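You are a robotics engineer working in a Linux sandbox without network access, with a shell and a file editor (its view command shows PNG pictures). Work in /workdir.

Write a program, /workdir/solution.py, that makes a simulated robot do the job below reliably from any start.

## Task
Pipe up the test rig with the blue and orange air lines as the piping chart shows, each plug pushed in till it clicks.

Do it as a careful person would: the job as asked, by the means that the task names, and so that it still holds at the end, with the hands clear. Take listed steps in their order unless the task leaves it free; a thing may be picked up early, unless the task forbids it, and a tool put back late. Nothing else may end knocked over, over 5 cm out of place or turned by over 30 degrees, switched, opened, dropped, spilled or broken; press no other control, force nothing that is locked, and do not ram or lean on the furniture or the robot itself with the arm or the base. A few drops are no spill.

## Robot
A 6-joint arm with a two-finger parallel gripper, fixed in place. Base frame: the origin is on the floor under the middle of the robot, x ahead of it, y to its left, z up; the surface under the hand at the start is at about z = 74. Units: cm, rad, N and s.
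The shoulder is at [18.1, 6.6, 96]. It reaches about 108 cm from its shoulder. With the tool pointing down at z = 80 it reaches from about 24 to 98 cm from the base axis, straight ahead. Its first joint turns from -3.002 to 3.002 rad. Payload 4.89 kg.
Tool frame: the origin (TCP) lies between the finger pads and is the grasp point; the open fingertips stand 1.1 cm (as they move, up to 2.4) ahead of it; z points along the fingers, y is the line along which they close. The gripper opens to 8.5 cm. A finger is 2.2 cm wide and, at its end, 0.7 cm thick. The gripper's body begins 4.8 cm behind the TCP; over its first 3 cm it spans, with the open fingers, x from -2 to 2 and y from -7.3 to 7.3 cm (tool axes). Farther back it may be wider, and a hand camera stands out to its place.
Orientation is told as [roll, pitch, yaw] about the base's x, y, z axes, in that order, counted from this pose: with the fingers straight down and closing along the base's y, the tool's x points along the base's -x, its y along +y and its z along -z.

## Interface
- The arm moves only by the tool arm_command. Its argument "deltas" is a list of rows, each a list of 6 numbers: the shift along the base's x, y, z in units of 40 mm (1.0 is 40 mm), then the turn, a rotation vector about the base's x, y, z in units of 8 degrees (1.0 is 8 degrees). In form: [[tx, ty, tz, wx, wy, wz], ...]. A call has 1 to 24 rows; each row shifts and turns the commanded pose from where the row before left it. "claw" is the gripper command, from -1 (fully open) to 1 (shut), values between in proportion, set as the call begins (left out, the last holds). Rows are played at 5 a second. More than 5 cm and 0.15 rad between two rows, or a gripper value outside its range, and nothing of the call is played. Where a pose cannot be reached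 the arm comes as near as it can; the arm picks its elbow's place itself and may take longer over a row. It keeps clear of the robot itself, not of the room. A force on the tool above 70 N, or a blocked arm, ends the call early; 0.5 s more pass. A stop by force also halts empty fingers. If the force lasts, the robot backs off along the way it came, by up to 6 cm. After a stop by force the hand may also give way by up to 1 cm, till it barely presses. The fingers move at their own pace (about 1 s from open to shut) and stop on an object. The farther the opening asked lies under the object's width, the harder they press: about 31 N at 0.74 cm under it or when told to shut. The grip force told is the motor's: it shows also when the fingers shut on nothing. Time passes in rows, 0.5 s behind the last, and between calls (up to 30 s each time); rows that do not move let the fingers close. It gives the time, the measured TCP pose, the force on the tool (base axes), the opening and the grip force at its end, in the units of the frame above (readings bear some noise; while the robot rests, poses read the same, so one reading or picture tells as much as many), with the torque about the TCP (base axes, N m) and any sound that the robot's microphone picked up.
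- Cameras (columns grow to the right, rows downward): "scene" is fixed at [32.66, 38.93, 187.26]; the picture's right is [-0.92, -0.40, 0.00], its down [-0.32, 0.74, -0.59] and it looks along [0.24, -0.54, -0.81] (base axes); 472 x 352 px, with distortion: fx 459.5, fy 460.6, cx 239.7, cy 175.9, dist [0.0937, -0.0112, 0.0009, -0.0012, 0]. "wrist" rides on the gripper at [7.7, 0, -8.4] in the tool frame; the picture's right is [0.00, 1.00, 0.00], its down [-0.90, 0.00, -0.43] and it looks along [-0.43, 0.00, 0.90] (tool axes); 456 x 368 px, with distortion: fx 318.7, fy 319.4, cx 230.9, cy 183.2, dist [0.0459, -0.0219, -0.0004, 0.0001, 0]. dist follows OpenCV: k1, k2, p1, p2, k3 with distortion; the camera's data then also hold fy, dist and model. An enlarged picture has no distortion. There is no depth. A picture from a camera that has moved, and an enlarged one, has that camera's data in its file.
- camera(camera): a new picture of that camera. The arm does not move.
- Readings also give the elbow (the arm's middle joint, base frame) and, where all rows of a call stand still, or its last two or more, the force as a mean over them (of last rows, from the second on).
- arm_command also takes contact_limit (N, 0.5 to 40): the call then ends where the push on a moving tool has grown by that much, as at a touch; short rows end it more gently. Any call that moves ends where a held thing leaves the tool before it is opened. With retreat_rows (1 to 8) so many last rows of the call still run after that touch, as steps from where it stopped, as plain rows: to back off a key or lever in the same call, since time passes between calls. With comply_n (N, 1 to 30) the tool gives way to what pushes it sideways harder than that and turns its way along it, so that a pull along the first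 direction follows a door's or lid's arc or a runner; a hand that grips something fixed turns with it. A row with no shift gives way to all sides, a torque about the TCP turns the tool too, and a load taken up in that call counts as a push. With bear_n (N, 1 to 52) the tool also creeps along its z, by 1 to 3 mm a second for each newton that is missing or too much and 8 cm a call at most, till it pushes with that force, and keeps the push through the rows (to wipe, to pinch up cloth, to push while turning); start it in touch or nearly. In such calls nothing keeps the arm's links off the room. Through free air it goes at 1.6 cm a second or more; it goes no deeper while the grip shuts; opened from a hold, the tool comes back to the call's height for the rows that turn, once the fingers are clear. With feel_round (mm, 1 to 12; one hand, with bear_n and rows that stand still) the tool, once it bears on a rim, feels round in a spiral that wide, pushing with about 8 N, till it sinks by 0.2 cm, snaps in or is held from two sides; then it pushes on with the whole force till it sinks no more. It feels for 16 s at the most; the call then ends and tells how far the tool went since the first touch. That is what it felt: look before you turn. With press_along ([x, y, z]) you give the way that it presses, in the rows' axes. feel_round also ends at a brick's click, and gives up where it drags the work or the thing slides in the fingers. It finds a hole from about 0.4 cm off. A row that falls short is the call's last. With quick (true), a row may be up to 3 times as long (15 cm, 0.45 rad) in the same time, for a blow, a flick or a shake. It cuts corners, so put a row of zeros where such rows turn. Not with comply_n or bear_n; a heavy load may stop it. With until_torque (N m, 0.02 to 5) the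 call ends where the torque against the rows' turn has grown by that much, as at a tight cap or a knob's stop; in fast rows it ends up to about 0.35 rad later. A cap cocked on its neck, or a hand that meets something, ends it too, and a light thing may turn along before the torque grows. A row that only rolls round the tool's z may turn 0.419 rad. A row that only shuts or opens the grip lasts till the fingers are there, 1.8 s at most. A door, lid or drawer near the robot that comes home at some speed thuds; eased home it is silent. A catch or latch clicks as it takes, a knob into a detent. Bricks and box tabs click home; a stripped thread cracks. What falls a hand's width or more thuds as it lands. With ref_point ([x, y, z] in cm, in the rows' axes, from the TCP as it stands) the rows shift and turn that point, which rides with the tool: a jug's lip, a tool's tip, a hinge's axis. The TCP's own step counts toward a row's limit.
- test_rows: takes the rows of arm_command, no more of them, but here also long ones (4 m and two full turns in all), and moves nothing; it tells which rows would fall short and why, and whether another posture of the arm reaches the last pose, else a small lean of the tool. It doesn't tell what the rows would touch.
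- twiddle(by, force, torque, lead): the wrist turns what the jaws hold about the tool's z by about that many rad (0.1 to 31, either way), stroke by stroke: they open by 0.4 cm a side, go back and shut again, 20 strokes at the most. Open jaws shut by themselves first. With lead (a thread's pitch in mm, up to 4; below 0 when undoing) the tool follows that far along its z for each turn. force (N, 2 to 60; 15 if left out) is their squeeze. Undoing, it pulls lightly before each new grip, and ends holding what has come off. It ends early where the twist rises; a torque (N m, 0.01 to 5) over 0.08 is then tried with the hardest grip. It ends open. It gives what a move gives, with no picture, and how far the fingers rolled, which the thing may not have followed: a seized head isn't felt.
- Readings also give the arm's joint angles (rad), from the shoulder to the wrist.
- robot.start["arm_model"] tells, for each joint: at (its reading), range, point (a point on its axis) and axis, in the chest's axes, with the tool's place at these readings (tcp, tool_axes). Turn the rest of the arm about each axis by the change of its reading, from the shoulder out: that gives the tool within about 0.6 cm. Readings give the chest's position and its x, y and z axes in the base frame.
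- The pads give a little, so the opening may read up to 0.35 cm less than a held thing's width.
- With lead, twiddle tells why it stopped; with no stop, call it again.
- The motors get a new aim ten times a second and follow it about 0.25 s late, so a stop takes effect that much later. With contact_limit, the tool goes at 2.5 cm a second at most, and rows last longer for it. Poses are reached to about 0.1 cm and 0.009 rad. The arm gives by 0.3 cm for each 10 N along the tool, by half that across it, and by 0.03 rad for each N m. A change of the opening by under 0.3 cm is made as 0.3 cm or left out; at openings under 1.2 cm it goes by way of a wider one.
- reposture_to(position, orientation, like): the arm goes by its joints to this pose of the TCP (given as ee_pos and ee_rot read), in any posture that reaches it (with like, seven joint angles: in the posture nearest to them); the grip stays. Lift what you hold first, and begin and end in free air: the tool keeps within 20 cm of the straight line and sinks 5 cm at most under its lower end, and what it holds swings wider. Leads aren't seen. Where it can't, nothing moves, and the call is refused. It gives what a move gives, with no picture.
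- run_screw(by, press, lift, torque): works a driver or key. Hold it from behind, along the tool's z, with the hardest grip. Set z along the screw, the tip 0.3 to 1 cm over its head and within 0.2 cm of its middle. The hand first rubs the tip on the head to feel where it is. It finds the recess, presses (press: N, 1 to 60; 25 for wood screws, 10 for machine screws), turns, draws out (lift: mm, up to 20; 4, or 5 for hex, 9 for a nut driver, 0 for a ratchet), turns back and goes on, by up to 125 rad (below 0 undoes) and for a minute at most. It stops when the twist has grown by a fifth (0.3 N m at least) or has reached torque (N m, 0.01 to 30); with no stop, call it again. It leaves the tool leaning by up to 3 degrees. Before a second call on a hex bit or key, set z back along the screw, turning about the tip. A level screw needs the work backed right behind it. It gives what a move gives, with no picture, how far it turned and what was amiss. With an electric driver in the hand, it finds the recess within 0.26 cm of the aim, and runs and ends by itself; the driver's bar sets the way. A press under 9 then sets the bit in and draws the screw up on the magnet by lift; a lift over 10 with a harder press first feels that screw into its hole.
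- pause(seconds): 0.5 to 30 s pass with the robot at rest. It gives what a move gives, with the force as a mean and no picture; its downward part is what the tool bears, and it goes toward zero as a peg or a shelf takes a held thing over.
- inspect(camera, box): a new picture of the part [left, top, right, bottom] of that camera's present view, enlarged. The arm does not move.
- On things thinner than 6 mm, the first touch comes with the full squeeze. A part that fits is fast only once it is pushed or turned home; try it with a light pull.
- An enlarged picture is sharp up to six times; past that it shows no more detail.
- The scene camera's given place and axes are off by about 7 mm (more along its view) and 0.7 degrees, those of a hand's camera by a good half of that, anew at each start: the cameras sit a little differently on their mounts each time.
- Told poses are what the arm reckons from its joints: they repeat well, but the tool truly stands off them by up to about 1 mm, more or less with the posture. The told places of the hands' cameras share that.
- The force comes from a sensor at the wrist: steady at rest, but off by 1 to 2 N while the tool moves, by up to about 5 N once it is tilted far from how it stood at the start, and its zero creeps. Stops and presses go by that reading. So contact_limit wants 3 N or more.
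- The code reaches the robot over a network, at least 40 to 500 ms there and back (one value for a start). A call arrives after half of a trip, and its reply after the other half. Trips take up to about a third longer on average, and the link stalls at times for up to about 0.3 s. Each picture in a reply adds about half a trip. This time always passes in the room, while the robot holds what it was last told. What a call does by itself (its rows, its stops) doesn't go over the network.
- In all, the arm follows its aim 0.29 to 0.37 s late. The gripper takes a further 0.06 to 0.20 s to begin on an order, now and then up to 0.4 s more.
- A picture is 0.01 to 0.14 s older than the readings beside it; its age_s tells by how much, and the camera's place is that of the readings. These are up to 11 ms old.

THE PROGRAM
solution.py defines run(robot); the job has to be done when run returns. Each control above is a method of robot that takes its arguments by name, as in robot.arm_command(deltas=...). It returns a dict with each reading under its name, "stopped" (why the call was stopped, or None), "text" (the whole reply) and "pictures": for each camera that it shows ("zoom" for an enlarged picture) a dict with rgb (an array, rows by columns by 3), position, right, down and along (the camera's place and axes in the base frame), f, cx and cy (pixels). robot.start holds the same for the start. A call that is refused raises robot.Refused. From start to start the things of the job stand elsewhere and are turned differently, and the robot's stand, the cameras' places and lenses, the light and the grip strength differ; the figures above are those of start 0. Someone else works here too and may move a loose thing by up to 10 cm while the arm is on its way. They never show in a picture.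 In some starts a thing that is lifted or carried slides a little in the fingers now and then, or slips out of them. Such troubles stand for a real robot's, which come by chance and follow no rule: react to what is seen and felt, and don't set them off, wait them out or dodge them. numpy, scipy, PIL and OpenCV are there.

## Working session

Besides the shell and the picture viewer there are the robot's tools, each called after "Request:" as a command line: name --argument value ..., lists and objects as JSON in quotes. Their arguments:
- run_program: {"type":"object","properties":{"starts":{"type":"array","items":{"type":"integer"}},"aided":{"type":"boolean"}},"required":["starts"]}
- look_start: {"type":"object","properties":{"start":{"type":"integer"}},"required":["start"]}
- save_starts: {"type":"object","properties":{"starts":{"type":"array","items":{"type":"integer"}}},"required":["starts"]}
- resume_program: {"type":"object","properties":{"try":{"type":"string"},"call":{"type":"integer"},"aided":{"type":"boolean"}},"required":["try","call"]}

Start 0 reads:
time: 0.0
ee_pos: [38.86, -32.04, 107.34]
ee_rot: [0.0, 0.002, 0.002]
force: [0.0, 0.0, 0.0]
torque: [0.0, 0.0, 0.0]
gripper_width: 8.52
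grip_force: 0.0
joint angles: [-1.068, -0.112, 0.0, 1.854, 1.742, 1.573, -1.07]
elbow: [4.3, 4.49, 138.2]
chest position: [-0.01, 0.01, 96.0]
chest axes: [[1.0, 0.0, 0.0], [0.0, 1.0, 0.0], [0.0, 0.0, 1.0]]
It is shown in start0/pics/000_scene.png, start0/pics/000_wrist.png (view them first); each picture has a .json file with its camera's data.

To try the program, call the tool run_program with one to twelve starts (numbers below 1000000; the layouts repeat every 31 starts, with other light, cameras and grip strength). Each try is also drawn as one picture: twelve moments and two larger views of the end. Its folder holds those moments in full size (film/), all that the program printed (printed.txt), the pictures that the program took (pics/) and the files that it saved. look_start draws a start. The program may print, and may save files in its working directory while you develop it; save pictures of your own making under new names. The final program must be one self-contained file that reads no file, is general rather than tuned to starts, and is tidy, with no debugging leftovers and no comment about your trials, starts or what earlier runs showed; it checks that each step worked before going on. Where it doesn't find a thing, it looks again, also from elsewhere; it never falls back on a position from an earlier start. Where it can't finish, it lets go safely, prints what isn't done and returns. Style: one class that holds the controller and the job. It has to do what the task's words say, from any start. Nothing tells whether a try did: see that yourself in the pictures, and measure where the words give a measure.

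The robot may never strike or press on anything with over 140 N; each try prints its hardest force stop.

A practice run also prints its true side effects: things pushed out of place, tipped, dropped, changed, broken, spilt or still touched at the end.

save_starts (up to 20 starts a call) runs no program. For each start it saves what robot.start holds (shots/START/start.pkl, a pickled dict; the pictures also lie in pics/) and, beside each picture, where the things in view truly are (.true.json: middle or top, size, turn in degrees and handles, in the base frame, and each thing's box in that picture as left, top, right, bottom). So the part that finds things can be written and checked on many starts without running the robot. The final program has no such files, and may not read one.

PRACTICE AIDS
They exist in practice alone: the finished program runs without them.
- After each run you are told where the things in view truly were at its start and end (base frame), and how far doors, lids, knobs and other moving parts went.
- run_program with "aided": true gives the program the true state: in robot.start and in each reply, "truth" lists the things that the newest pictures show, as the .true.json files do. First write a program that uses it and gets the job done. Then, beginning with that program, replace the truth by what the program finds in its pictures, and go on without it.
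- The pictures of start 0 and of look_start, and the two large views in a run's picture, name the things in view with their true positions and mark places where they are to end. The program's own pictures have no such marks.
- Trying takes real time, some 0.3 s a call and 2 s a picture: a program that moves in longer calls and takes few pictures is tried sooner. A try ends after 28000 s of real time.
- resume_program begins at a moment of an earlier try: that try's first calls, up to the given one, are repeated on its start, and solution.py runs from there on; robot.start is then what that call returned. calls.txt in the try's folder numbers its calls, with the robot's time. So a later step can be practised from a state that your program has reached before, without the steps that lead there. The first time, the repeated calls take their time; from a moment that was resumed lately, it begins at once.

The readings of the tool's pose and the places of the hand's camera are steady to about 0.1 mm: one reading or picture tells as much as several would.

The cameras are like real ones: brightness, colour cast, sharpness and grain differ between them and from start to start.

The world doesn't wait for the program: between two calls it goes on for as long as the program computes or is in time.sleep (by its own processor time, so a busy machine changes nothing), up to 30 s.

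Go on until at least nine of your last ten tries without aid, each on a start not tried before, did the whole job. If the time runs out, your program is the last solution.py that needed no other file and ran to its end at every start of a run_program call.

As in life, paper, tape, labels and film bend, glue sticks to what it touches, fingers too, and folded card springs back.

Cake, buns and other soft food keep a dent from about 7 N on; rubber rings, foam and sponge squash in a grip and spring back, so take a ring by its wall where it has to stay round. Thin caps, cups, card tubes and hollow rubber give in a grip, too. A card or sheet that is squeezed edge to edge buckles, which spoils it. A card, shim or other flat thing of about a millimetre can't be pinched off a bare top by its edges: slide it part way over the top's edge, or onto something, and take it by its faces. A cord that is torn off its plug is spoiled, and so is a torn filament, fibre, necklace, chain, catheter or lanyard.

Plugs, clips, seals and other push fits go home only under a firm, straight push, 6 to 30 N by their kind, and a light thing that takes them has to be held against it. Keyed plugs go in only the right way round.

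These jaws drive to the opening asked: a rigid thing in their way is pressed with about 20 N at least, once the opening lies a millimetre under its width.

```bash
cd /workdir; ls -laR . | head -50; cat start0/pics/*.json
```

```text
.:
total 16
drwxr-xr-x  4 agent agent 4096 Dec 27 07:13 .
drwxr-xr-x 22 root  root  4096 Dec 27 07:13 ..
drwxr-xr-x  2 agent agent 4096 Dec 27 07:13 pics
drwxr-xr-x  3 agent agent 4096 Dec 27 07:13 start0

./pics:
total 8
drwxr-xr-x 2 agent agent 4096 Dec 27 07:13 .
drwxr-xr-x 4 agent agent 4096 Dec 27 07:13 ..

./start0:
total 12
drwxr-xr-x 3 agent agent 4096 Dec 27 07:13 .
drwxr-xr-x 4 agent agent 4096 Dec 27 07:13 ..
drwxr-xr-x 2 agent agent 4096 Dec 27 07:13 pics

./start0/pics:
total 512
drwxr-xr-x 2 agent agent   4096 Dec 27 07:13 .
drwxr-xr-x 3 agent agent   4096 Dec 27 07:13 ..
-rw-r--r-- 1 agent agent    273 Jan  1  1970 000_scene.json
-rw-r--r-- 1 agent agent 284525 Jan  1  1970 000_scene.png
-rw-r--r-- 1 agent agent    274 Jan  1  1970 000_wrist.json
-rw-r--r-- 1 agent agent 221176 Jan  1  1970 000_wrist.png
{"position": [32.66, 38.93, 187.26], "right": [-0.9165, -0.4, 0.0], "down": [-0.3231, 0.7404, -0.5894], "along": [0.2357, -0.5402, -0.8078], "f": 459.5, "cx": 239.7, "cy": 175.9, "fy": 460.6, "dist": [0.0937, -0.0112, 0.0009, -0.0012, 0], "model": "radial", "age_s": 0.059}{"position": [31.25, -32.02, 115.75], "right": [-0.0005, 1.0, -0.0011], "down": [0.9037, 0.001, 0.4282], "along": [0.4282, -0.0007, -0.9037], "f": 318.7, "cx": 230.9, "cy": 183.2, "fy": 319.4, "dist": [0.0459, -0.0219, -0.0004, 0.0001, 0], "model": "radial", "age_s": 0.033}
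```

View /workdir/start0/pics/000_scene.png

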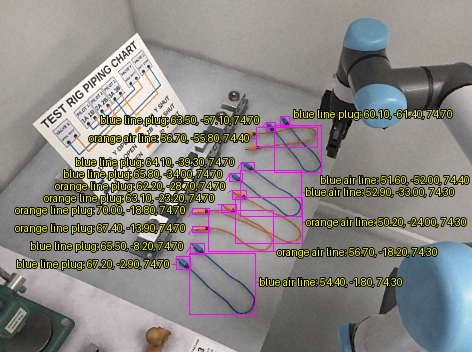

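View /workdir/start0/pics/000_wrist.png

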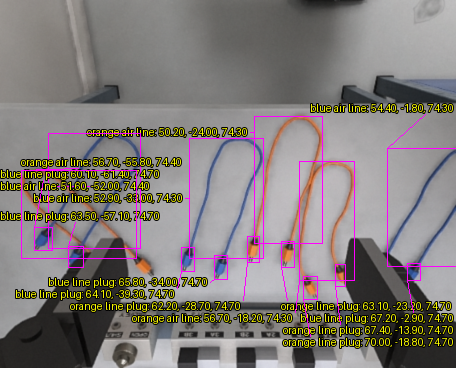

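Request:
save_starts --starts '[0,1,2,3,4,5,6,7,8,9,10,11,12,13,14,15,16,17,18,19]'

```text
shots/0: start.pkl, pics/000_scene.true.json, pics/000_wrist.true.json
shots/1: start.pkl, pics/000_scene.true.json, pics/000_wrist.true.json
shots/2: start.pkl, pics/000_scene.true.json, pics/000_wrist.true.json
shots/3: start.pkl, pics/000_scene.true.json, pics/000_wrist.true.json
shots/4: start.pkl, pics/000_scene.true.json, pics/000_wrist.true.json
shots/5: start.pkl, pics/000_scene.true.json, pics/000_wrist.true.json
shots/6: start.pkl, pics/000_scene.true.json, pics/000_wrist.true.json
shots/7: start.pkl, pics/000_scene.true.json, pics/000_wrist.true.json
shots/8: start.pkl, pics/000_scene.true.json, pics/000_wrist.true.json
shots/9: start.pkl, pics/000_scene.true.json, pics/000_wrist.true.json
shots/10: start.pkl, pics/000_scene.true.json, pics/000_wrist.true.json
shots/11: start.pkl, pics/000_scene.true.json, pics/000_wrist.true.json
shots/12: start.pkl, pics/000_scene.true.json, pics/000_wrist.true.json
shots/13: start.pkl, pics/000_scene.true.json, pics/000_wrist.true.json
shots/14: start.pkl, pics/000_scene.true.json, pics/000_wrist.true.json
shots/15: start.pkl, pics/000_scene.true.json, pics/000_wrist.true.json
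shots/16: start.pkl, pics/000_scene.true.json, pics/000_wrist.true.json
shots/17: start.pkl, pics/000_scene.true.json, pics/000_wrist.true.json
shots/18: start.pkl, pics/000_scene.true.json, pics/000_wrist.true.json
shots/19: start.pkl, pics/000_scene.true.json, pics/000_wrist.true.json
```

Request:
look_start --start 1

```text
time: 0.0
ee_pos: [43.29, -30.3, 109.51]
ee_rot: [0.0, 0.0, 0.0]
force: [0.0, 0.0, 0.0]
torque: [0.0, 0.0, 0.0]
gripper_width: 8.52
grip_force: 0.0
joint angles: [-0.965, -0.065, 0.0, 1.756, 1.689, 1.571, -0.965]
elbow: [4.98, 2.7, 138.4]
chest position: [-0.01, -0.01, 96.0]
chest axes: [[1.0, 0.0, 0.0], [0.0, 1.0, 0.0], [0.0, 0.0, 1.0]]
pictures: runs/002_start1/pics/000_scene.png, runs/002_start1/pics/000_wrist.png
```

```bash
cd /workdir; ls -R shots/0 runs; cat shots/0/pics/000_scene.true.json; echo; cat shots/0/pics/000_wrist.true.json; python3 -c "
import pickle
d=pickle.load(open('shots/0/start.pkl','rb'))
for k,v in d.items():
    if k!='pictures': print(k,v)
for k,v in d['pictures'].items(): print(k,{a:(b if a!='rgb' else b.shape) for a,b in v.items()})
"; nproc; free -g; python3 -V; pip list 2>/dev/null
```

```text
runs:
002_start1

runs/002_start1:
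pics

runs/002_start1/pics:
000_scene.json
000_scene.png
000_wrist.json
000_wrist.png

shots/0:
pics
start.pkl

shots/0/pics:
000_scene.json
000_scene.png
000_scene.true.json
000_wrist.json
000_wrist.png
000_wrist.true.json
{"time_s": 0.0, "things": [{"name": "blue air line", "centre": [52.9, -33.0, 74.3], "corners": [[63.7, -33.4, 74.7], [45.7, -28.3, 74.2], [44.5, -32.8, 74.2], [62.1, -38.7, 74.7]], "top_z": 74.7, "box": [240, 170, 301, 216]}, {"name": "blue line plug", "centre": [65.8, -34.0, 74.7], "size": [1.6, 1.4, 4.6], "yaw": -107.0, "tilt": 90, "foot_top_z": [74.0, 75.4], "box": [229, 173, 242, 181]}, {"name": "blue line plug", "centre": [64.1, -39.3, 74.7], "size": [1.6, 1.4, 4.6], "yaw": -107.0, "tilt": 90, "foot_top_z": [74.0, 75.4], "box": [241, 162, 254, 170]}, {"name": "orange air line", "centre": [50.2, -24.0, 74.3], "corners": [[61.0, -22.9, 74.7], [43.0, -20.4, 74.2], [41.7, -24.5, 74.2], [60.1, -28.4, 74.7]], "top_z": 74.7, "box": [235, 197, 302, 243]}, {"name": "orange line plug", "centre": [63.1, -23.2, 74.7], "size": [1.6, 1.4, 4.6], "yaw": -99.0, "tilt": 90, "foot_top_z": [74.0, 75.4], "box": [221, 204, 236, 212]}, {"name": "orange line plug", "centre": [62.2, -28.7, 74.7], "size": [1.6, 1.4, 4.6], "yaw": -99.0, "tilt": 90, "foot_top_z": [74.0, 75.4], "box": [232, 190, 246, 199]}, {"name": "blue air line", "centre": [54.4, -1.8, 74.3], "corners": [[65.2, -2.2, 74.7], [47.2, 3.0, 74.2], [45.9, -1.5, 74.2], [63.5, -7.6, 74.7]], "top_z": 74.7, "box": [189, 253, 255, 314]}, {"name": "blue line plug", "centre": [67.2, -2.9, 74.7], "size": [1.6, 1.4, 4.6], "yaw": -107.0, "tilt": 90, "foot_top_z": [74.0, 75.4], "box": [176, 256, 190, 269]}, {"name": "blue line plug", "centre": [65.5, -8.2, 74.7], "size": [1.6, 1.4, 4.6], "yaw": -107.0, "tilt": 90, "foot_top_z":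 [74.0, 75.4], "box": [190, 243, 204, 254]}, {"name": "orange air line", "centre": [56.7, -18.2, 74.3], "corners": [[68.1, -19.8, 74.7], [65.5, -14.9, 74.7], [48.4, -15.6, 74.2], [48.2, -19.4, 74.2]], "top_z": 74.7, "box": [208, 210, 273, 251]}, {"name": "orange line plug", "centre": [67.4, -13.9, 74.7], "size": [1.6, 1.4, 4.6], "yaw": -62.0, "tilt": 90, "foot_top_z": [74.0, 75.4], "box": [192, 226, 209, 232]}, {"name": "orange line plug", "centre": [70.0, -18.8, 74.7], "size": [1.6, 1.4, 4.6], "yaw": -62.0, "tilt": 90, "foot_top_z": [74.0, 75.4], "box": [192, 208, 209, 214]}, {"name": "blue air line", "centre": [51.6, -52.0, 74.4], "corners": [[61.8, -56.0, 74.8], [46.3, -45.2, 74.2], [43.6, -49.0, 74.2], [58.4, -60.1, 74.7]], "top_z": 74.8, "box": [274, 125, 321, 172]}, {"name": "blue line plug", "centre": [63.5, -57.1, 74.7], "size": [1.6, 1.4, 4.6], "yaw": -123.0, "tilt": 88, "foot_top_z": [74.0, 75.5], "box": [266, 122, 275, 131]}, {"name": "blue line plug", "centre": [60.1, -61.4, 74.7], "size": [1.6, 1.4, 4.6], "yaw": -128.0, "tilt": 90, "foot_top_z": [74.0, 75.4], "box": [280, 116, 289, 126]}, {"name": "orange air line", "centre": [56.7, -55.8, 74.4], "corners": [[66.9, -52.2, 74.7], [63.8, -47.6, 74.7], [49.1, -58.2, 74.6], [50.9, -62.1, 74.2]], "top_z": 74.7, "box": [256, 127, 317, 147]}]}
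{"time_s": 0.0, "things": [{"name": "blue air line", "centre": [52.9, -33.0, 74.3], "corners": [[63.7, -33.4, 74.7], [45.7, -28.3, 74.2], [44.5, -32.8, 74.2], [62.1, -38.7, 74.7]], "top_z": 74.7, "box": [189, 138, 263, 258]}, {"name": "blue line plug", "centre": [65.8, -34.0, 74.7], "size": [1.6, 1.4, 4.6], "yaw": -107.0, "tilt": 90, "foot_top_z": [74.0, 75.4], "box": [214, 255, 227, 279]}, {"name": "blue line plug", "centre": [64.1, -39.3, 74.7], "size": [1.6, 1.4, 4.6], "yaw": -107.0, "tilt": 90, "foot_top_z": [74.0, 75.4], "box": [181, 247, 194, 271]}, {"name": "orange air line", "centre": [50.2, -24.0, 74.3], "corners": [[61.0, -22.9, 74.7], [43.0, -20.4, 74.2], [41.7, -24.5, 74.2], [60.1, -28.4, 74.7]], "top_z": 74.7, "box": [254, 116, 322, 243]}, {"name": "orange line plug", "centre": [63.1, -23.2, 74.7], "size": [1.6, 1.4, 4.6], "yaw": -99.0, "tilt": 90, "foot_top_z": [74.0, 75.4], "box": [281, 241, 294, 267]}, {"name": "orange line plug", "centre": [62.2, -28.7, 74.7], "size": [1.6, 1.4, 4.6], "yaw": -99.0, "tilt": 90, "foot_top_z": [74.0, 75.4], "box": [247, 236, 259, 262]}, {"name": "blue air line", "centre": [54.4, -1.8, 74.3], "corners": [[65.2, -2.2, 74.7], [47.2, 3.0, 74.2], [45.9, -1.5, 74.2], [63.5, -7.6, 74.7]], "top_z": 74.7, "box": [387, 148, 464, 266]}, {"name": "blue line plug", "centre": [67.2, -2.9, 74.7], "size": [1.6, 1.4, 4.6], "yaw": -107.0, "tilt": 90, "foot_top_z": [74.0, 75.4], "box": [407, 263, 420, 280]}, {"name": "blue line plug", "centre": [65.5, -8.2, 74.7], "size": [1.6, 1.4, 4.6], "yaw": -107.0, "tilt": 90, "foot_top_z": [74.0, 75.4]}, {"name": "orange air line", "centre": [56.7, -18.2, 74.3], "corners": [[68.1, -19.8, 74.7], [65.5, -14.9, 74.7], [48.4, -15.6, 74.2], [48.2, -19.4, 74.2]], "top_z": 74.7, "box": [299, 161, 354, 280]}, {"name":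 "orange line plug", "centre": [67.4, -13.9, 74.7], "size": [1.6, 1.4, 4.6], "yaw": -62.0, "tilt": 90, "foot_top_z": [74.0, 75.4], "box": [335, 264, 345, 286]}, {"name": "orange line plug", "centre": [70.0, -18.8, 74.7], "size": [1.6, 1.4, 4.6], "yaw": -62.0, "tilt": 90, "foot_top_z": [74.0, 75.4], "box": [303, 276, 317, 299]}, {"name": "blue air line", "centre": [51.6, -52.0, 74.4], "corners": [[61.8, -56.0, 74.8], [46.3, -45.2, 74.2], [43.6, -49.0, 74.2], [58.4, -60.1, 74.7]], "top_z": 74.8, "box": [48, 133, 140, 248]}, {"name": "blue line plug", "centre": [63.5, -57.1, 74.7], "size": [1.6, 1.4, 4.6], "yaw": -123.0, "tilt": 88, "foot_top_z": [74.0, 75.5], "box": [68, 246, 83, 267]}, {"name": "blue line plug", "centre": [60.1, -61.4, 74.7], "size": [1.6, 1.4, 4.6], "yaw": -128.0, "tilt": 90, "foot_top_z": [74.0, 75.4], "box": [34, 227, 52, 250]}, {"name": "orange air line", "centre": [56.7, -55.8, 74.4], "corners": [[66.9, -52.2, 74.7], [63.8, -47.6, 74.7], [49.1, -58.2, 74.6], [50.9, -62.1, 74.2]], "top_z": 74.7, "box": [21, 170, 136, 258]}]}stopped None
text time: 0.0
ee_pos: [38.86, -32.04, 107.34]
ee_rot: [0.0, 0.002, 0.002]
force: [0.0, 0.0, 0.0]
torque: [0.0, 0.0, 0.0]
gripper_width: 8.52
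grip_force: 0.0
joint angles: [-1.068, -0.112, 0.0, 1.854, 1.742, 1.573, -1.07]
elbow: [4.3, 4.49, 138.2]
chest position: [-0.01, 0.01, 96.0]
chest axes: [[1.0, 0.0, 0.0], [0.0, 1.0, 0.0], [0.0, 0.0, 1.0]]
time 0.0
ee_pos [38.86, -32.04, 107.34]
ee_rot [0.0, 0.002, 0.002]
force [0.0, 0.0, 0.0]
torque [0.0, 0.0, 0.0]
gripper_width 8.52
grip_force 0.0
joint angles [-1.068, -0.112, 0.0, 1.854, 1.742, 1.573, -1.07]
elbow [4.3, 4.49, 138.2]
chest position [-0.01, 0.01, 96.0]
chest axes [[1.0, 0.0, 0.0], [0.0, 1.0, 0.0], [0.0, 0.0, 1.0]]
arm_model {'at': [-1.06832, -0.11135, 0.0, 1.85406, 1.74236, 1.57202, -1.06936], 'range': [[-2.96706, 2.96706], [-1.65806, 1.95477], [0.0, 0.0], [0.03491, 2.86234], [-1.15192, 4.76475], [-2.96706, 2.96706], [-3.05433, 3.05433]], 'point': [[6.0, 0.0, 0.0], [18.09, 6.65, 0.0], [18.09, 6.65, 0.0], [4.34, 4.48, 42.24], [22.94, -29.37, 35.53], [34.07, -23.25, 35.53], [38.88, -32.02, 25.53]], 'axis': [[0.0, 0.0, 1.0], [0.8764, 0.4817, 0.0], [0.0, 0.0, 0.0], [0.8764, 0.4817, 0.0], [-0.8764, -0.4817, 0.0], [-0.4817, 0.8764, 0.0002], [-0.0012, -0.0004, -1.0]], 'slides': [False, False, False, False, False, False, False], 'tcp': [38.86, -32.03, 11.33], 'tool_axes': [[-1.0, -0.0011, 0.0012], [-0.0011, 1.0, -0.0004], [-0.0012, -0.0004, -1.0]]}
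scene {'position': array([ 32.66,  38.93, 187.26]), 'right': array([-0.9165, -0.4   ,  0.    ]), 'down': array([-0.3231,  0.7404, -0.5894]), 'along': array([ 0.2357, -0.5402, -0.8078]), 'f': 459.5, 'cx': 239.7, 'cy': 175.9, 'fy': 460.6, 'dist': array([ 0.0937, -0.0112,  0.0009, -0.0012,  0.    ]), 'model': 'radial', 'age_s': 0.059, 'rgb': (352, 472, 3)}
wrist {'position': array([ 31.25, -32.02, 115.75]), 'right': array([-5.0e-04,  1.0e+00, -1.1e-03]), 'down': array([0.9037, 0.001 , 0.4282]), 'along': array([ 4.282e-01, -7.000e-04, -9.037e-01]), 'f': 318.7, 'cx': 230.9, 'cy': 183.2, 'fy': 319.4, 'dist': array([ 0.0459, -0.0219, -0.0004,  0.0001,  0.    ]), 'model': 'radial', 'age_s': 0.033, 'rgb': (368, 456, 3)}
2
               total        used        free      shared  buff/cache   available
Mem:               3           0           3           0           0           3
Swap:              0           0           0
Python 3.13.15
```

View /workdir/runs/002_start1/pics/000_scene.png

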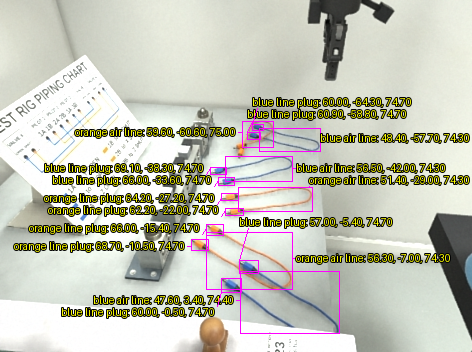

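```bash
cd /workdir; mkdir -p v; python3 -c "
import cv2,numpy as np
print(cv2.__version__, np.__version__)
for g in range(2):
  ims=[cv2.imread(f'shots/{i}/pics/000_scene.png') for i in range(g*9,g*9+9)]
  m=np.vstack([np.hstack(ims[r*3:r*3+3]) for r in range(3)])
  cv2.imwrite(f'v/sc{g}.png',m)
  ims=[cv2.imread(f'shots/{i}/pics/000_wrist.png') for i in range(g*9,g*9+9)]
  m=np.vstack([np.hstack(ims[r*3:r*3+3]) for r in range(3)])
  cv2.imwrite(f'v/wr{g}.png',m)
cv2.imwrite('v/a.png',cv2.resize(cv2.imread('shots/0/pics/000_scene.png'),None,fx=3,fy=3,interpolation=cv2.INTER_CUBIC))
"; python3 -c "import scipy,PIL;print(scipy.__version__,PIL.__version__)"; fc-list | head; python3 -c "import sklearn" ; python3 -c "import torch"; python3 -c "import matplotlib"
```

```text
4.12.0 2.3.5
1.16.1 12.3.0bash: fc-list: command not found
Traceback (most recent call last):
  File "<string>", line 1, in <module>
    import sklearn
ModuleNotFoundError: No module named 'sklearn'
Traceback (most recent call last):
  File "<string>", line 1, in <module>
    import torch
ModuleNotFoundError: No module named 'torch'
Traceback (most recent call last):
  File "<string>", line 1, in <module>
    import matplotlib
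ModuleNotFoundError: No module named 'matplotlib'
```

View /workdir/v/a.png

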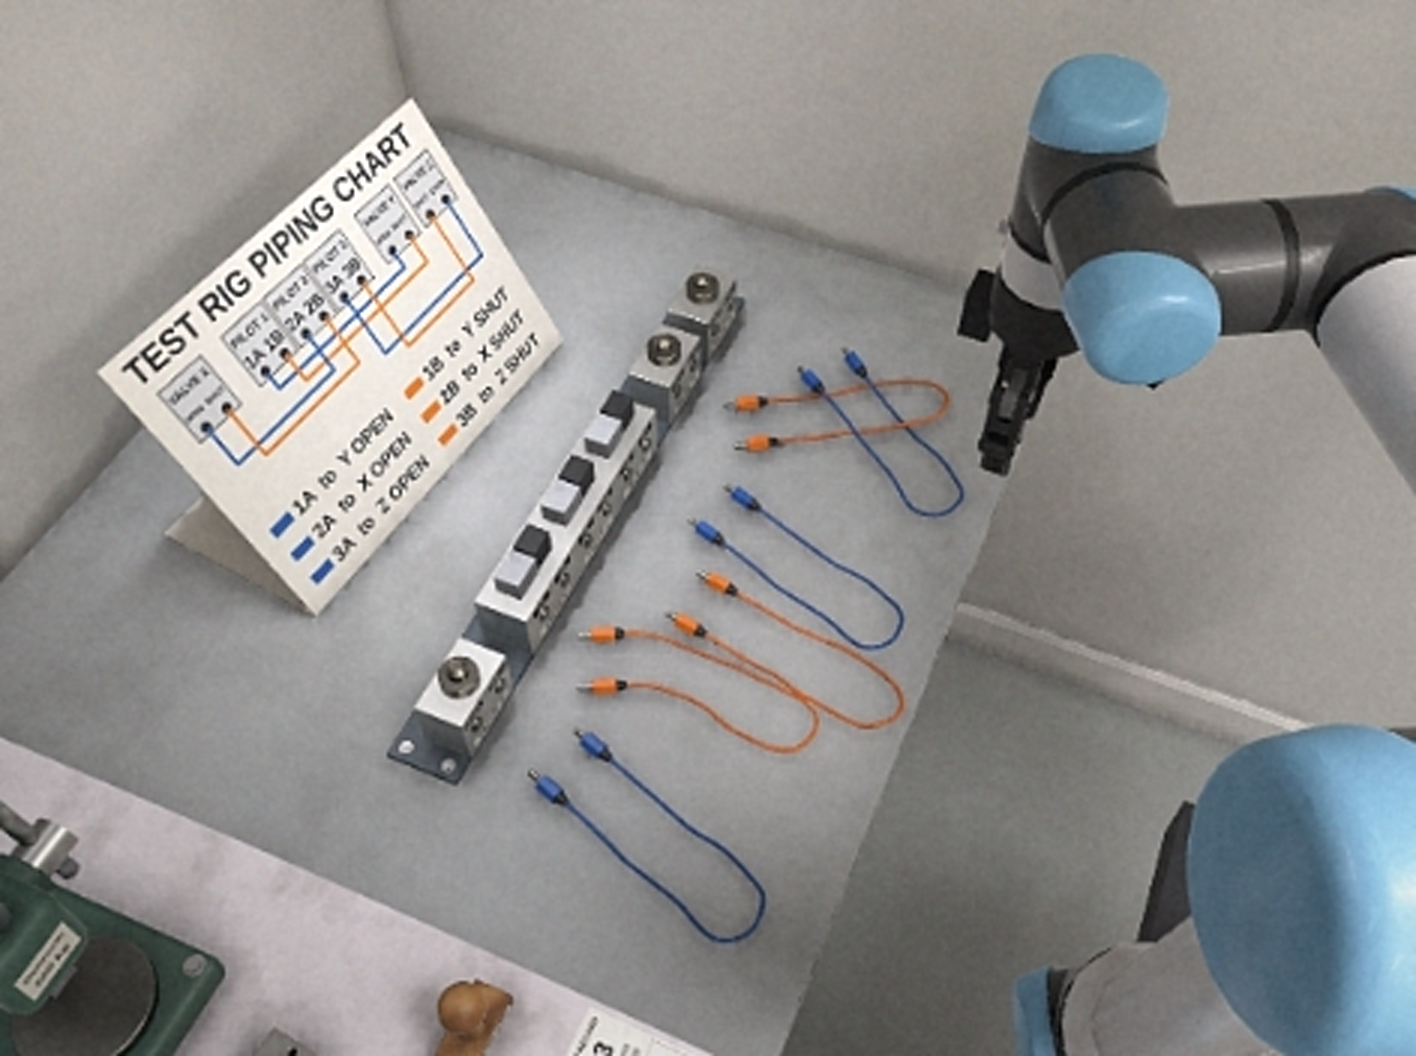

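View /workdir/v/sc0.png

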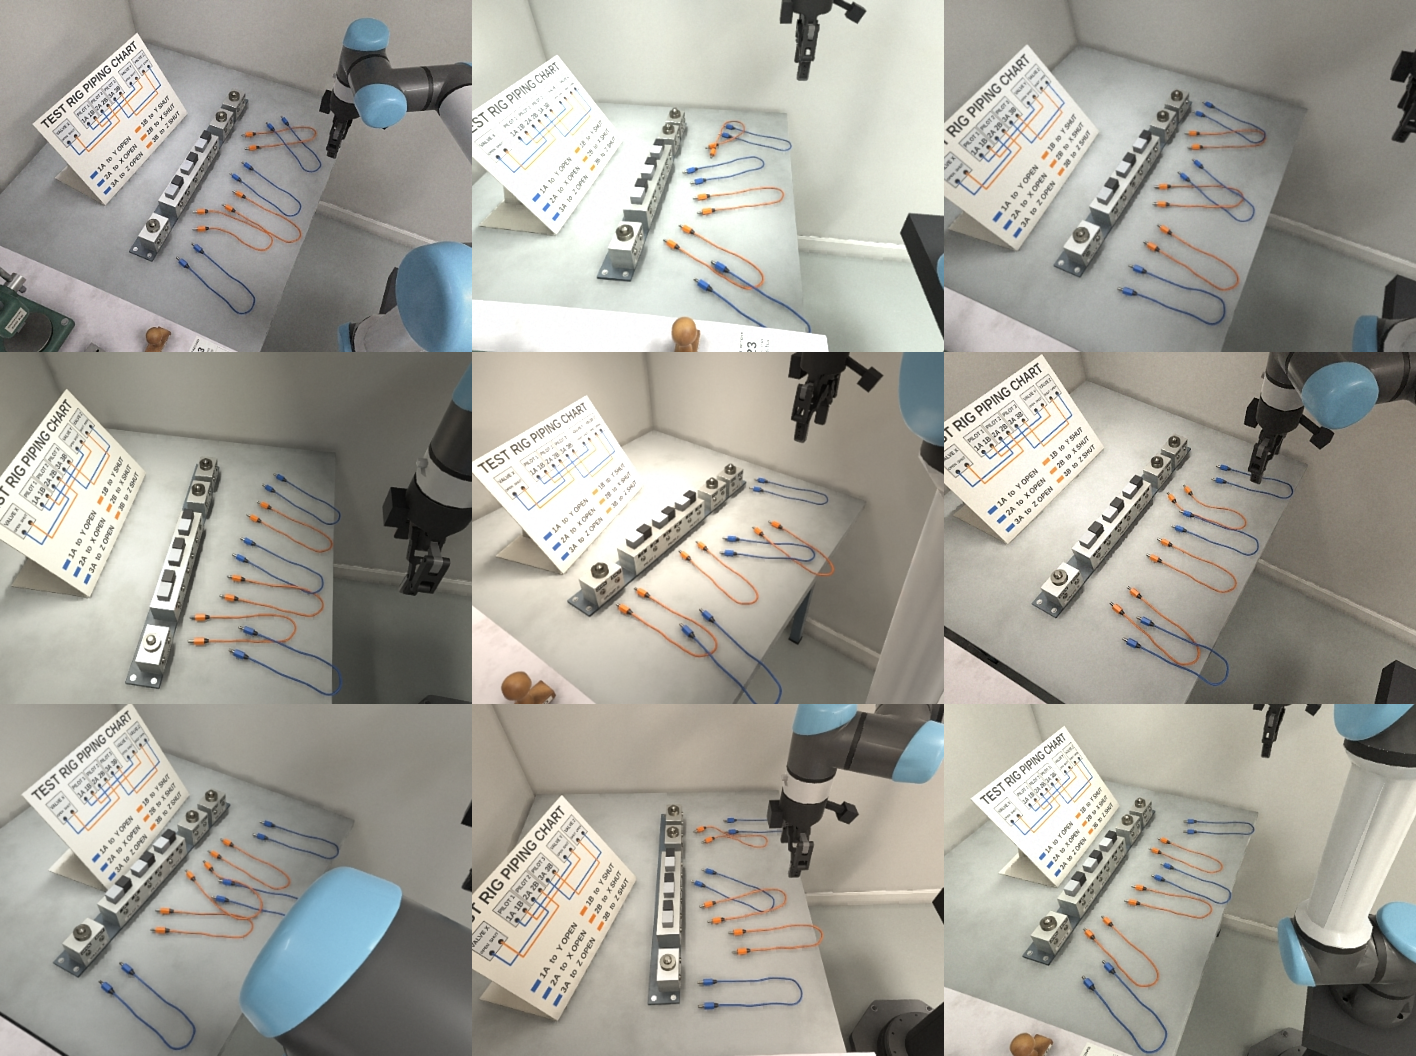

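View /workdir/v/wr0.png

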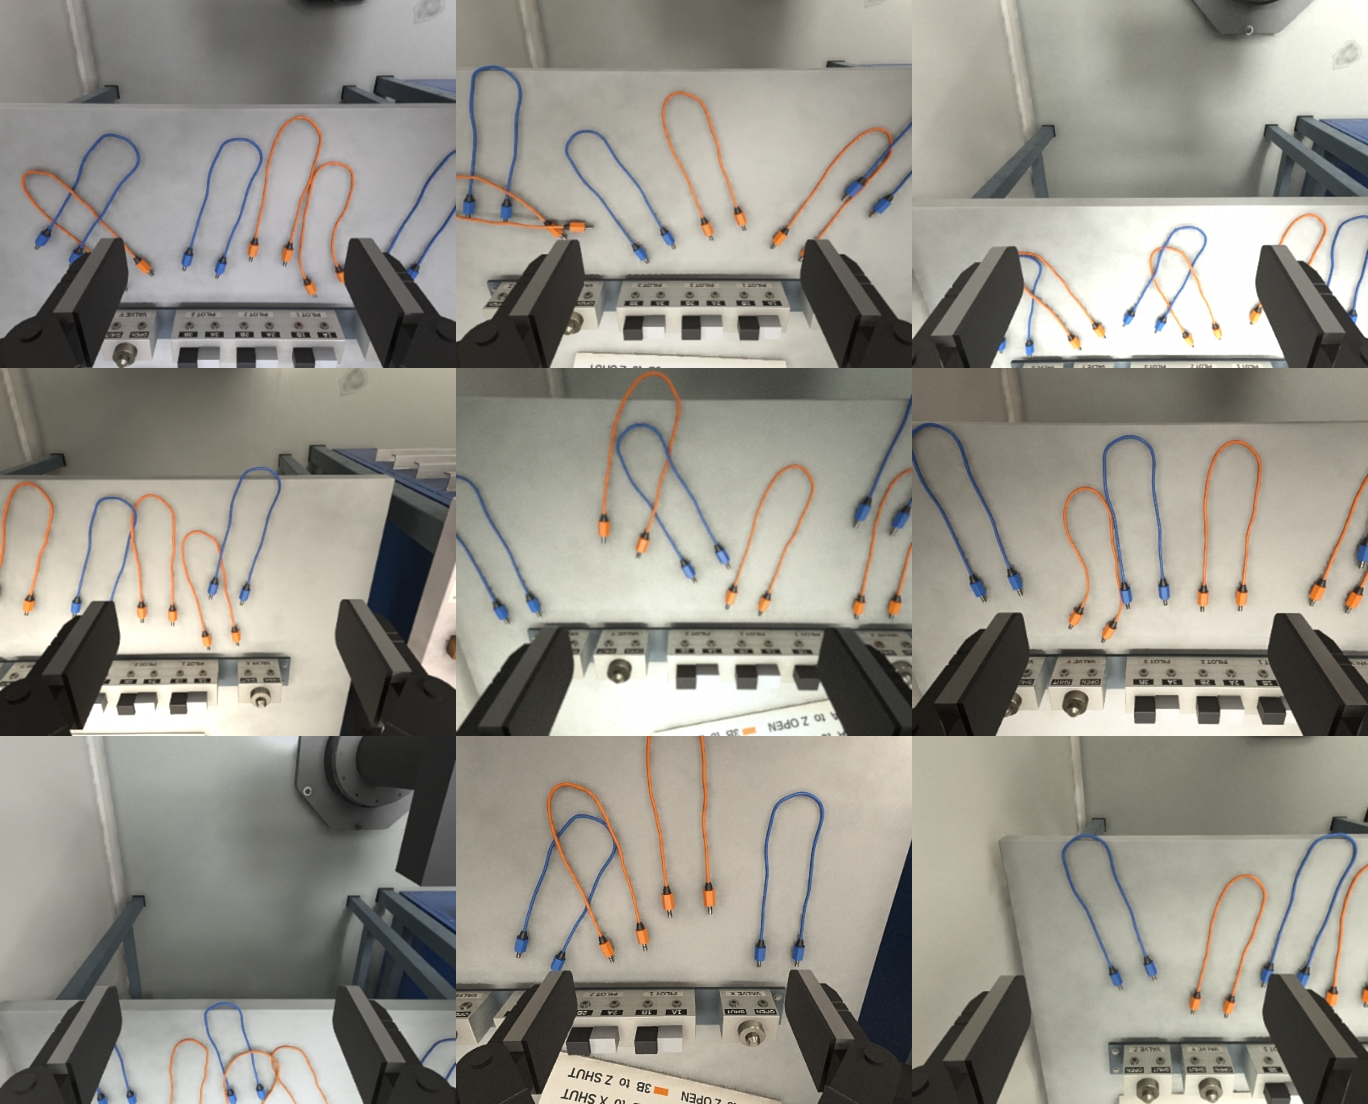

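Request:
save_starts --starts '[20,21,22,23,24,25,26,27,28,29,30]'

```text
shots/20: start.pkl, pics/000_scene.true.json, pics/000_wrist.true.json
shots/21: start.pkl, pics/000_scene.true.json, pics/000_wrist.true.json
shots/22: start.pkl, pics/000_scene.true.json, pics/000_wrist.true.json
shots/23: start.pkl, pics/000_scene.true.json, pics/000_wrist.true.json
shots/24: start.pkl, pics/000_scene.true.json, pics/000_wrist.true.json
shots/25: start.pkl, pics/000_scene.true.json, pics/000_wrist.true.json
shots/26: start.pkl, pics/000_scene.true.json, pics/000_wrist.true.json
shots/27: start.pkl, pics/000_scene.true.json, pics/000_wrist.true.json
shots/28: start.pkl, pics/000_scene.true.json, pics/000_wrist.true.json
shots/29: start.pkl, pics/000_scene.true.json, pics/000_wrist.true.json
shots/30: start.pkl, pics/000_scene.true.json, pics/000_wrist.true.json
```

View /workdir/v/sc1.png

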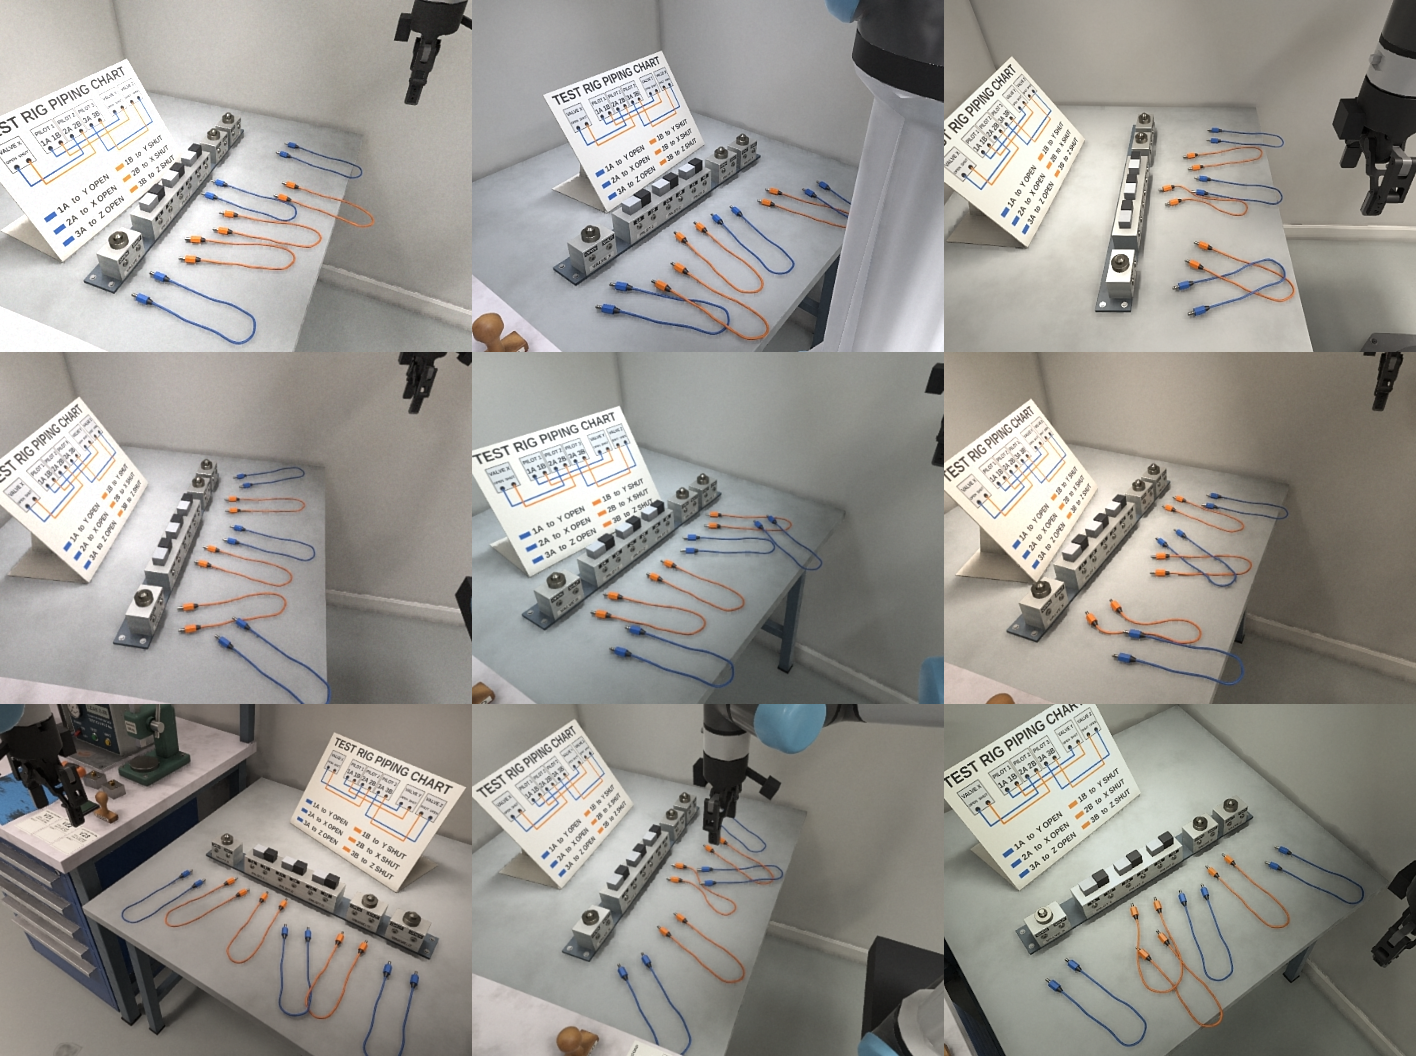

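```bash
cd /workdir; python3 -c "
import pickle,json
for i in range(31):
  try: d=pickle.load(open(f'shots/{i}/start.pkl','rb'))
  except: continue
  s=d['pictures']['scene'];w=d['pictures']['wrist']
  t=json.load(open(f'shots/{i}/pics/000_scene.true.json'))
  print(i,d['ee_pos'],d['ee_rot'],d['chest position'],d['arm_model']['point'][1],s['position'],s['f'],w['f'],w['rgb'].shape,set(x['name'] for x in t['things']), [x['centre'][2] for x in t['things']][:2])
"
```

```text
0 [38.86, -32.04, 107.34] [0.0, 0.002, 0.002] [-0.01, 0.01, 96.0] [18.09, 6.65, 0.0] [ 32.66  38.93 187.26] 459.5 318.7 (368, 456, 3) {'blue air line', 'blue line plug', 'orange air line', 'orange line plug'} [74.3, 74.7]
1 [43.29, -30.3, 109.51] [0.0, 0.0, 0.0] [-0.01, -0.01, 96.0] [17.34, 7.86, 0.0] [ 52.44  44.44 137.61] 367.6 318.7 (368, 456, 3) {'blue air line', 'blue line plug', 'orange air line', 'orange line plug'} [74.3, 74.7]
2 [27.94, -34.65, 108.85] [0.001, -0.002, -0.004] [0.0, -0.01, 95.99] [19.43, 3.16, 0.0] [ 42.49  29.56 160.06] 392.9 318.7 (368, 456, 3) {'blue air line', 'blue line plug', 'orange air line', 'orange line plug'} [74.4, 74.7]
3 [51.66, -2.19, 112.94] [0.0, 0.0, 0.0] [-0.0, 0.01, 96.0] [10.67, 12.99, 0.0] [ 69.65  31.71 159.56] 403.9 318.7 (368, 456, 3) {'blue air line', 'blue line plug', 'orange air line', 'orange line plug'} [74.4, 74.7]
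4 [47.65, -38.67, 110.41] [0.0, 0.0, 0.0] [-0.02, 0.0, 96.0] [17.51, 7.62, 0.0] [ 23.69  28.51 141.3 ] 380.3 318.7 (368, 456, 3) {'blue air line', 'blue line plug', 'orange air line', 'orange line plug'} [74.4, 74.7]
5 [54.6, -33.77, 106.4] [0.0, 0.0, -0.002] [-0.01, -0.01, 96.0] [16.24, 9.25, 0.0] [ 42.67  22.09 160.16] 383.3 318.7 (368, 456, 3) {'blue air line', 'blue line plug', 'orange air line', 'orange line plug'} [74.3, 74.7]
6 [12.09, -44.35, 106.96] [-0.002, 0.0, 0.0] [-0.01, -0.02, 96.0] [19.61, -2.3, 0.0] [ 21.6   17.52 162.77] 440.3 318.7 (368, 456, 3) {'blue air line', 'blue line plug', 'orange air line', 'orange line plug'} [74.3, 74.7]
7 [61.87, -10.78, 105.55] [0.0, 0.0, 0.0] [-0.01, -0.02, 96.02] [11.73, 12.55, 0.0] [ 79.37  38.45 158.68] 376.5 318.7 (368, 456, 3) {'blue air line', 'blue line plug', 'orange air line', 'orange line plug'} [74.3, 74.7]
8 [38.88, -44.67, 107.35] [0.003, -0.002, 0.0] [0.01, -0.02, 96.01] [18.77, 5.24, 0.0] [ 30.4   45.68 150.07] 356.0 318.7 (368, 456, 3) {'blue air line', 'blue line plug', 'orange air line', 'orange line plug'} [74.3, 74.7]
9 [41.24, -40.54, 106.96] [0.0, 0.0, 0.0] [-0.0, 0.0, 96.0] [18.34, 6.17, 0.0] [ 43.35  35.69 139.33] 398.6 318.7 (368, 456, 3) {'blue air line', 'blue line plug', 'orange air line', 'orange line plug'} [74.3, 74.7]
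10 [27.62, -44.47, 107.41] [0.002, 0.004, 0.004] [0.0, 0.01, 96.0] [19.58, 2.46, 0.0] [ 15.86  28.03 137.52] 440.3 318.7 (368, 456, 3) {'blue air line', 'blue line plug', 'orange air line', 'orange line plug'} [74.3, 74.7]
11 [55.37, 10.97, 111.22] [0.0, 0.0, 0.0] [0.02, -0.01, 96.02] [6.68, 13.78, 0.0] [ 77.9   49.57 147.63] 383.4 318.7 (368, 456, 3) {'blue air line', 'blue line plug', 'orange air line', 'orange line plug'} [74.3, 74.7]
12 [30.24, -52.07, 105.64] [0.0, 0.0, 0.0] [-0.0, 0.01, 96.01] [19.53, 2.74, 0.0] [ 55.24  43.12 141.41] 369.5 318.7 (368, 456, 3) {'blue air line', 'blue line plug', 'orange air line', 'orange line plug'} [74.3, 74.7]
13 [33.36, -28.8, 111.44] [0.0, 0.0, 0.0] [0.0, 0.0, 95.99] [18.62, 5.58, 0.0] [ 28.95  44.71 140.25] 425.9 318.7 (368, 456, 3) {'blue air line', 'blue line plug', 'orange air line', 'orange line plug'} [74.3, 74.7]
14 [38.23, -49.56, 108.46] [0.0, 0.0, 0.0] [0.01, 0.01, 96.0] [18.97, 4.71, 0.0] [ 44.14  47.9  140.26] 411.2 318.7 (368, 456, 3) {'blue air line', 'blue line plug', 'orange air line', 'orange line plug'} [74.5, 74.7]
15 [48.61, 10.31, 112.98] [0.0, 0.0, 0.0] [-0.01, 0.0, 96.01] [7.01, 13.76, 0.0] [ 17.47 -48.61 150.85] 401.6 318.7 (368, 456, 3) {'blue air line', 'blue line plug', 'orange air line', 'orange line plug'} [74.4, 74.7]
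16 [51.78, -16.19, 104.09] [0.0, 0.0, 0.0] [-0.01, 0.0, 96.0] [14.01, 11.24, 0.0] [ 33.91  38.56 148.78] 368.0 318.7 (368, 456, 3) {'blue air line', 'blue line plug', 'orange air line', 'orange line plug'} [74.4, 74.7]
17 [35.17, -33.63, 108.86] [0.0, 0.0, 0.0] [0.01, 0.01, 96.0] [18.66, 5.48, 0.0] [ 30.04   8.58 168.47] 459.5 318.7 (368, 456, 3) {'blue air line', 'blue line plug', 'orange air line', 'orange line plug'} [74.3, 74.7]
18 [54.86, -19.35, 103.02] [0.0, 0.0, 0.0] [-0.0, 0.01, 96.01] [14.17, 11.12, 0.0] [ 64.75  42.15 145.45] 364.3 318.7 (368, 456, 3) {'blue air line', 'blue line plug', 'orange air line', 'orange line plug'} [74.5, 74.7]
19 [51.81, -5.2, 103.55] [-0.002, 0.0, 0.0] [0.01, 0.0, 96.01] [11.47, 12.67, 0.0] [ 64.48  37.94 155.73] 362.7 318.7 (368, 456, 3) {'blue air line', 'blue line plug', 'orange air line', 'orange line plug'} [74.3, 74.7]
20 [57.55, 27.77, 103.81] [0.0, 0.0, -0.002] [0.01, -0.02, 96.0] [2.4, 13.32, 0.0] [ 63.34  60.28 146.76] 456.4 318.7 (368, 456, 3) {'blue air line', 'blue line plug', 'orange air line', 'orange line plug'} [74.3, 74.7]
21 [47.0, -28.41, 103.21] [0.0, 0.0, 0.0] [-0.01, 0.0, 96.0] [16.62, 8.81, 0.0] [ 58.4   28.19 148.28] 371.5 318.7 (368, 456, 3) {'blue air line', 'blue line plug', 'orange air line', 'orange line plug'} [74.4, 74.7]
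22 [41.07, -35.71, 105.01] [0.0, 0.0, 0.0] [0.0, -0.01, 95.99] [18.08, 6.68, 0.0] [ 26.22  20.95 163.07] 456.7 318.7 (368, 456, 3) {'blue air line', 'blue line plug', 'orange air line', 'orange line plug'} [74.3, 74.7]
23 [57.47, -22.72, 113.02] [0.0, 0.0, -0.002] [-0.0, 0.01, 96.02] [14.42, 10.94, 0.0] [ 77.36  60.   139.62] 382.3 318.7 (368, 456, 3) {'blue air line', 'blue line plug', 'orange air line', 'orange line plug'} [74.3, 74.7]
24 [54.42, -25.62, 104.87] [0.0, 0.002, 0.0] [-0.0, 0.01, 96.0] [15.24, 10.25, 0.0] [ 59.29  51.82 146.31] 387.3 318.7 (368, 456, 3) {'blue air line', 'blue line plug', 'orange air line', 'orange line plug'} [74.3, 74.7]
25 [54.91, 18.93, 110.47] [0.0, 0.002, -0.002] [0.01, 0.01, 96.0] [4.47, 13.72, 0.0] [ 47.31 -48.11 180.69] 322.9 318.7 (368, 456, 3) {'blue air line', 'blue line plug', 'orange air line', 'orange line plug'} [74.3, 74.7]
26 [44.3, -37.01, 107.57] [-0.002, 0.0, 0.0] [0.02, 0.01, 96.01] [17.77, 7.2, 0.0] [ 42.13  10.48 165.97] 381.3 318.7 (368, 456, 3) {'blue air line', 'blue line plug', 'orange air line', 'orange line plug'} [74.3, 74.7]
27 [54.88, 11.11, 111.54] [0.0, 0.0, 0.0] [0.0, 0.01, 96.0] [6.64, 13.79, 0.0] [ 40.65 -31.67 217.8 ] 419.2 318.7 (368, 456, 3) {'blue air line', 'blue line plug', 'orange air line', 'orange line plug'} [74.3, 74.7]
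28 [55.88, -4.29, 105.95] [0.0, 0.0, -0.001] [-0.0, 0.0, 96.02] [10.82, 12.93, 0.0] [ 21.99  64.14 158.52] 459.5 318.7 (368, 456, 3) {'blue air line', 'blue line plug', 'orange air line', 'orange line plug'} [74.3, 74.7]
29 [30.81, -32.74, 107.52] [0.0, 0.002, 0.0] [0.01, -0.0, 96.01] [19.11, 4.31, 0.0] [ 23.79  24.61 156.92] 376.5 318.7 (368, 456, 3) {'blue air line', 'blue line plug', 'orange air line', 'orange line plug'} [74.3, 74.7]
30 [51.11, -9.99, 103.91] [0.0, 0.0, 0.0] [-0.0, -0.01, 96.01] [12.76, 12.03, 0.0] [ 50.21 -43.91 180.75] 279.0 318.7 (368, 456, 3) {'blue air line', 'blue line plug', 'orange air line', 'orange line plug'} [74.3, 74.7]
```

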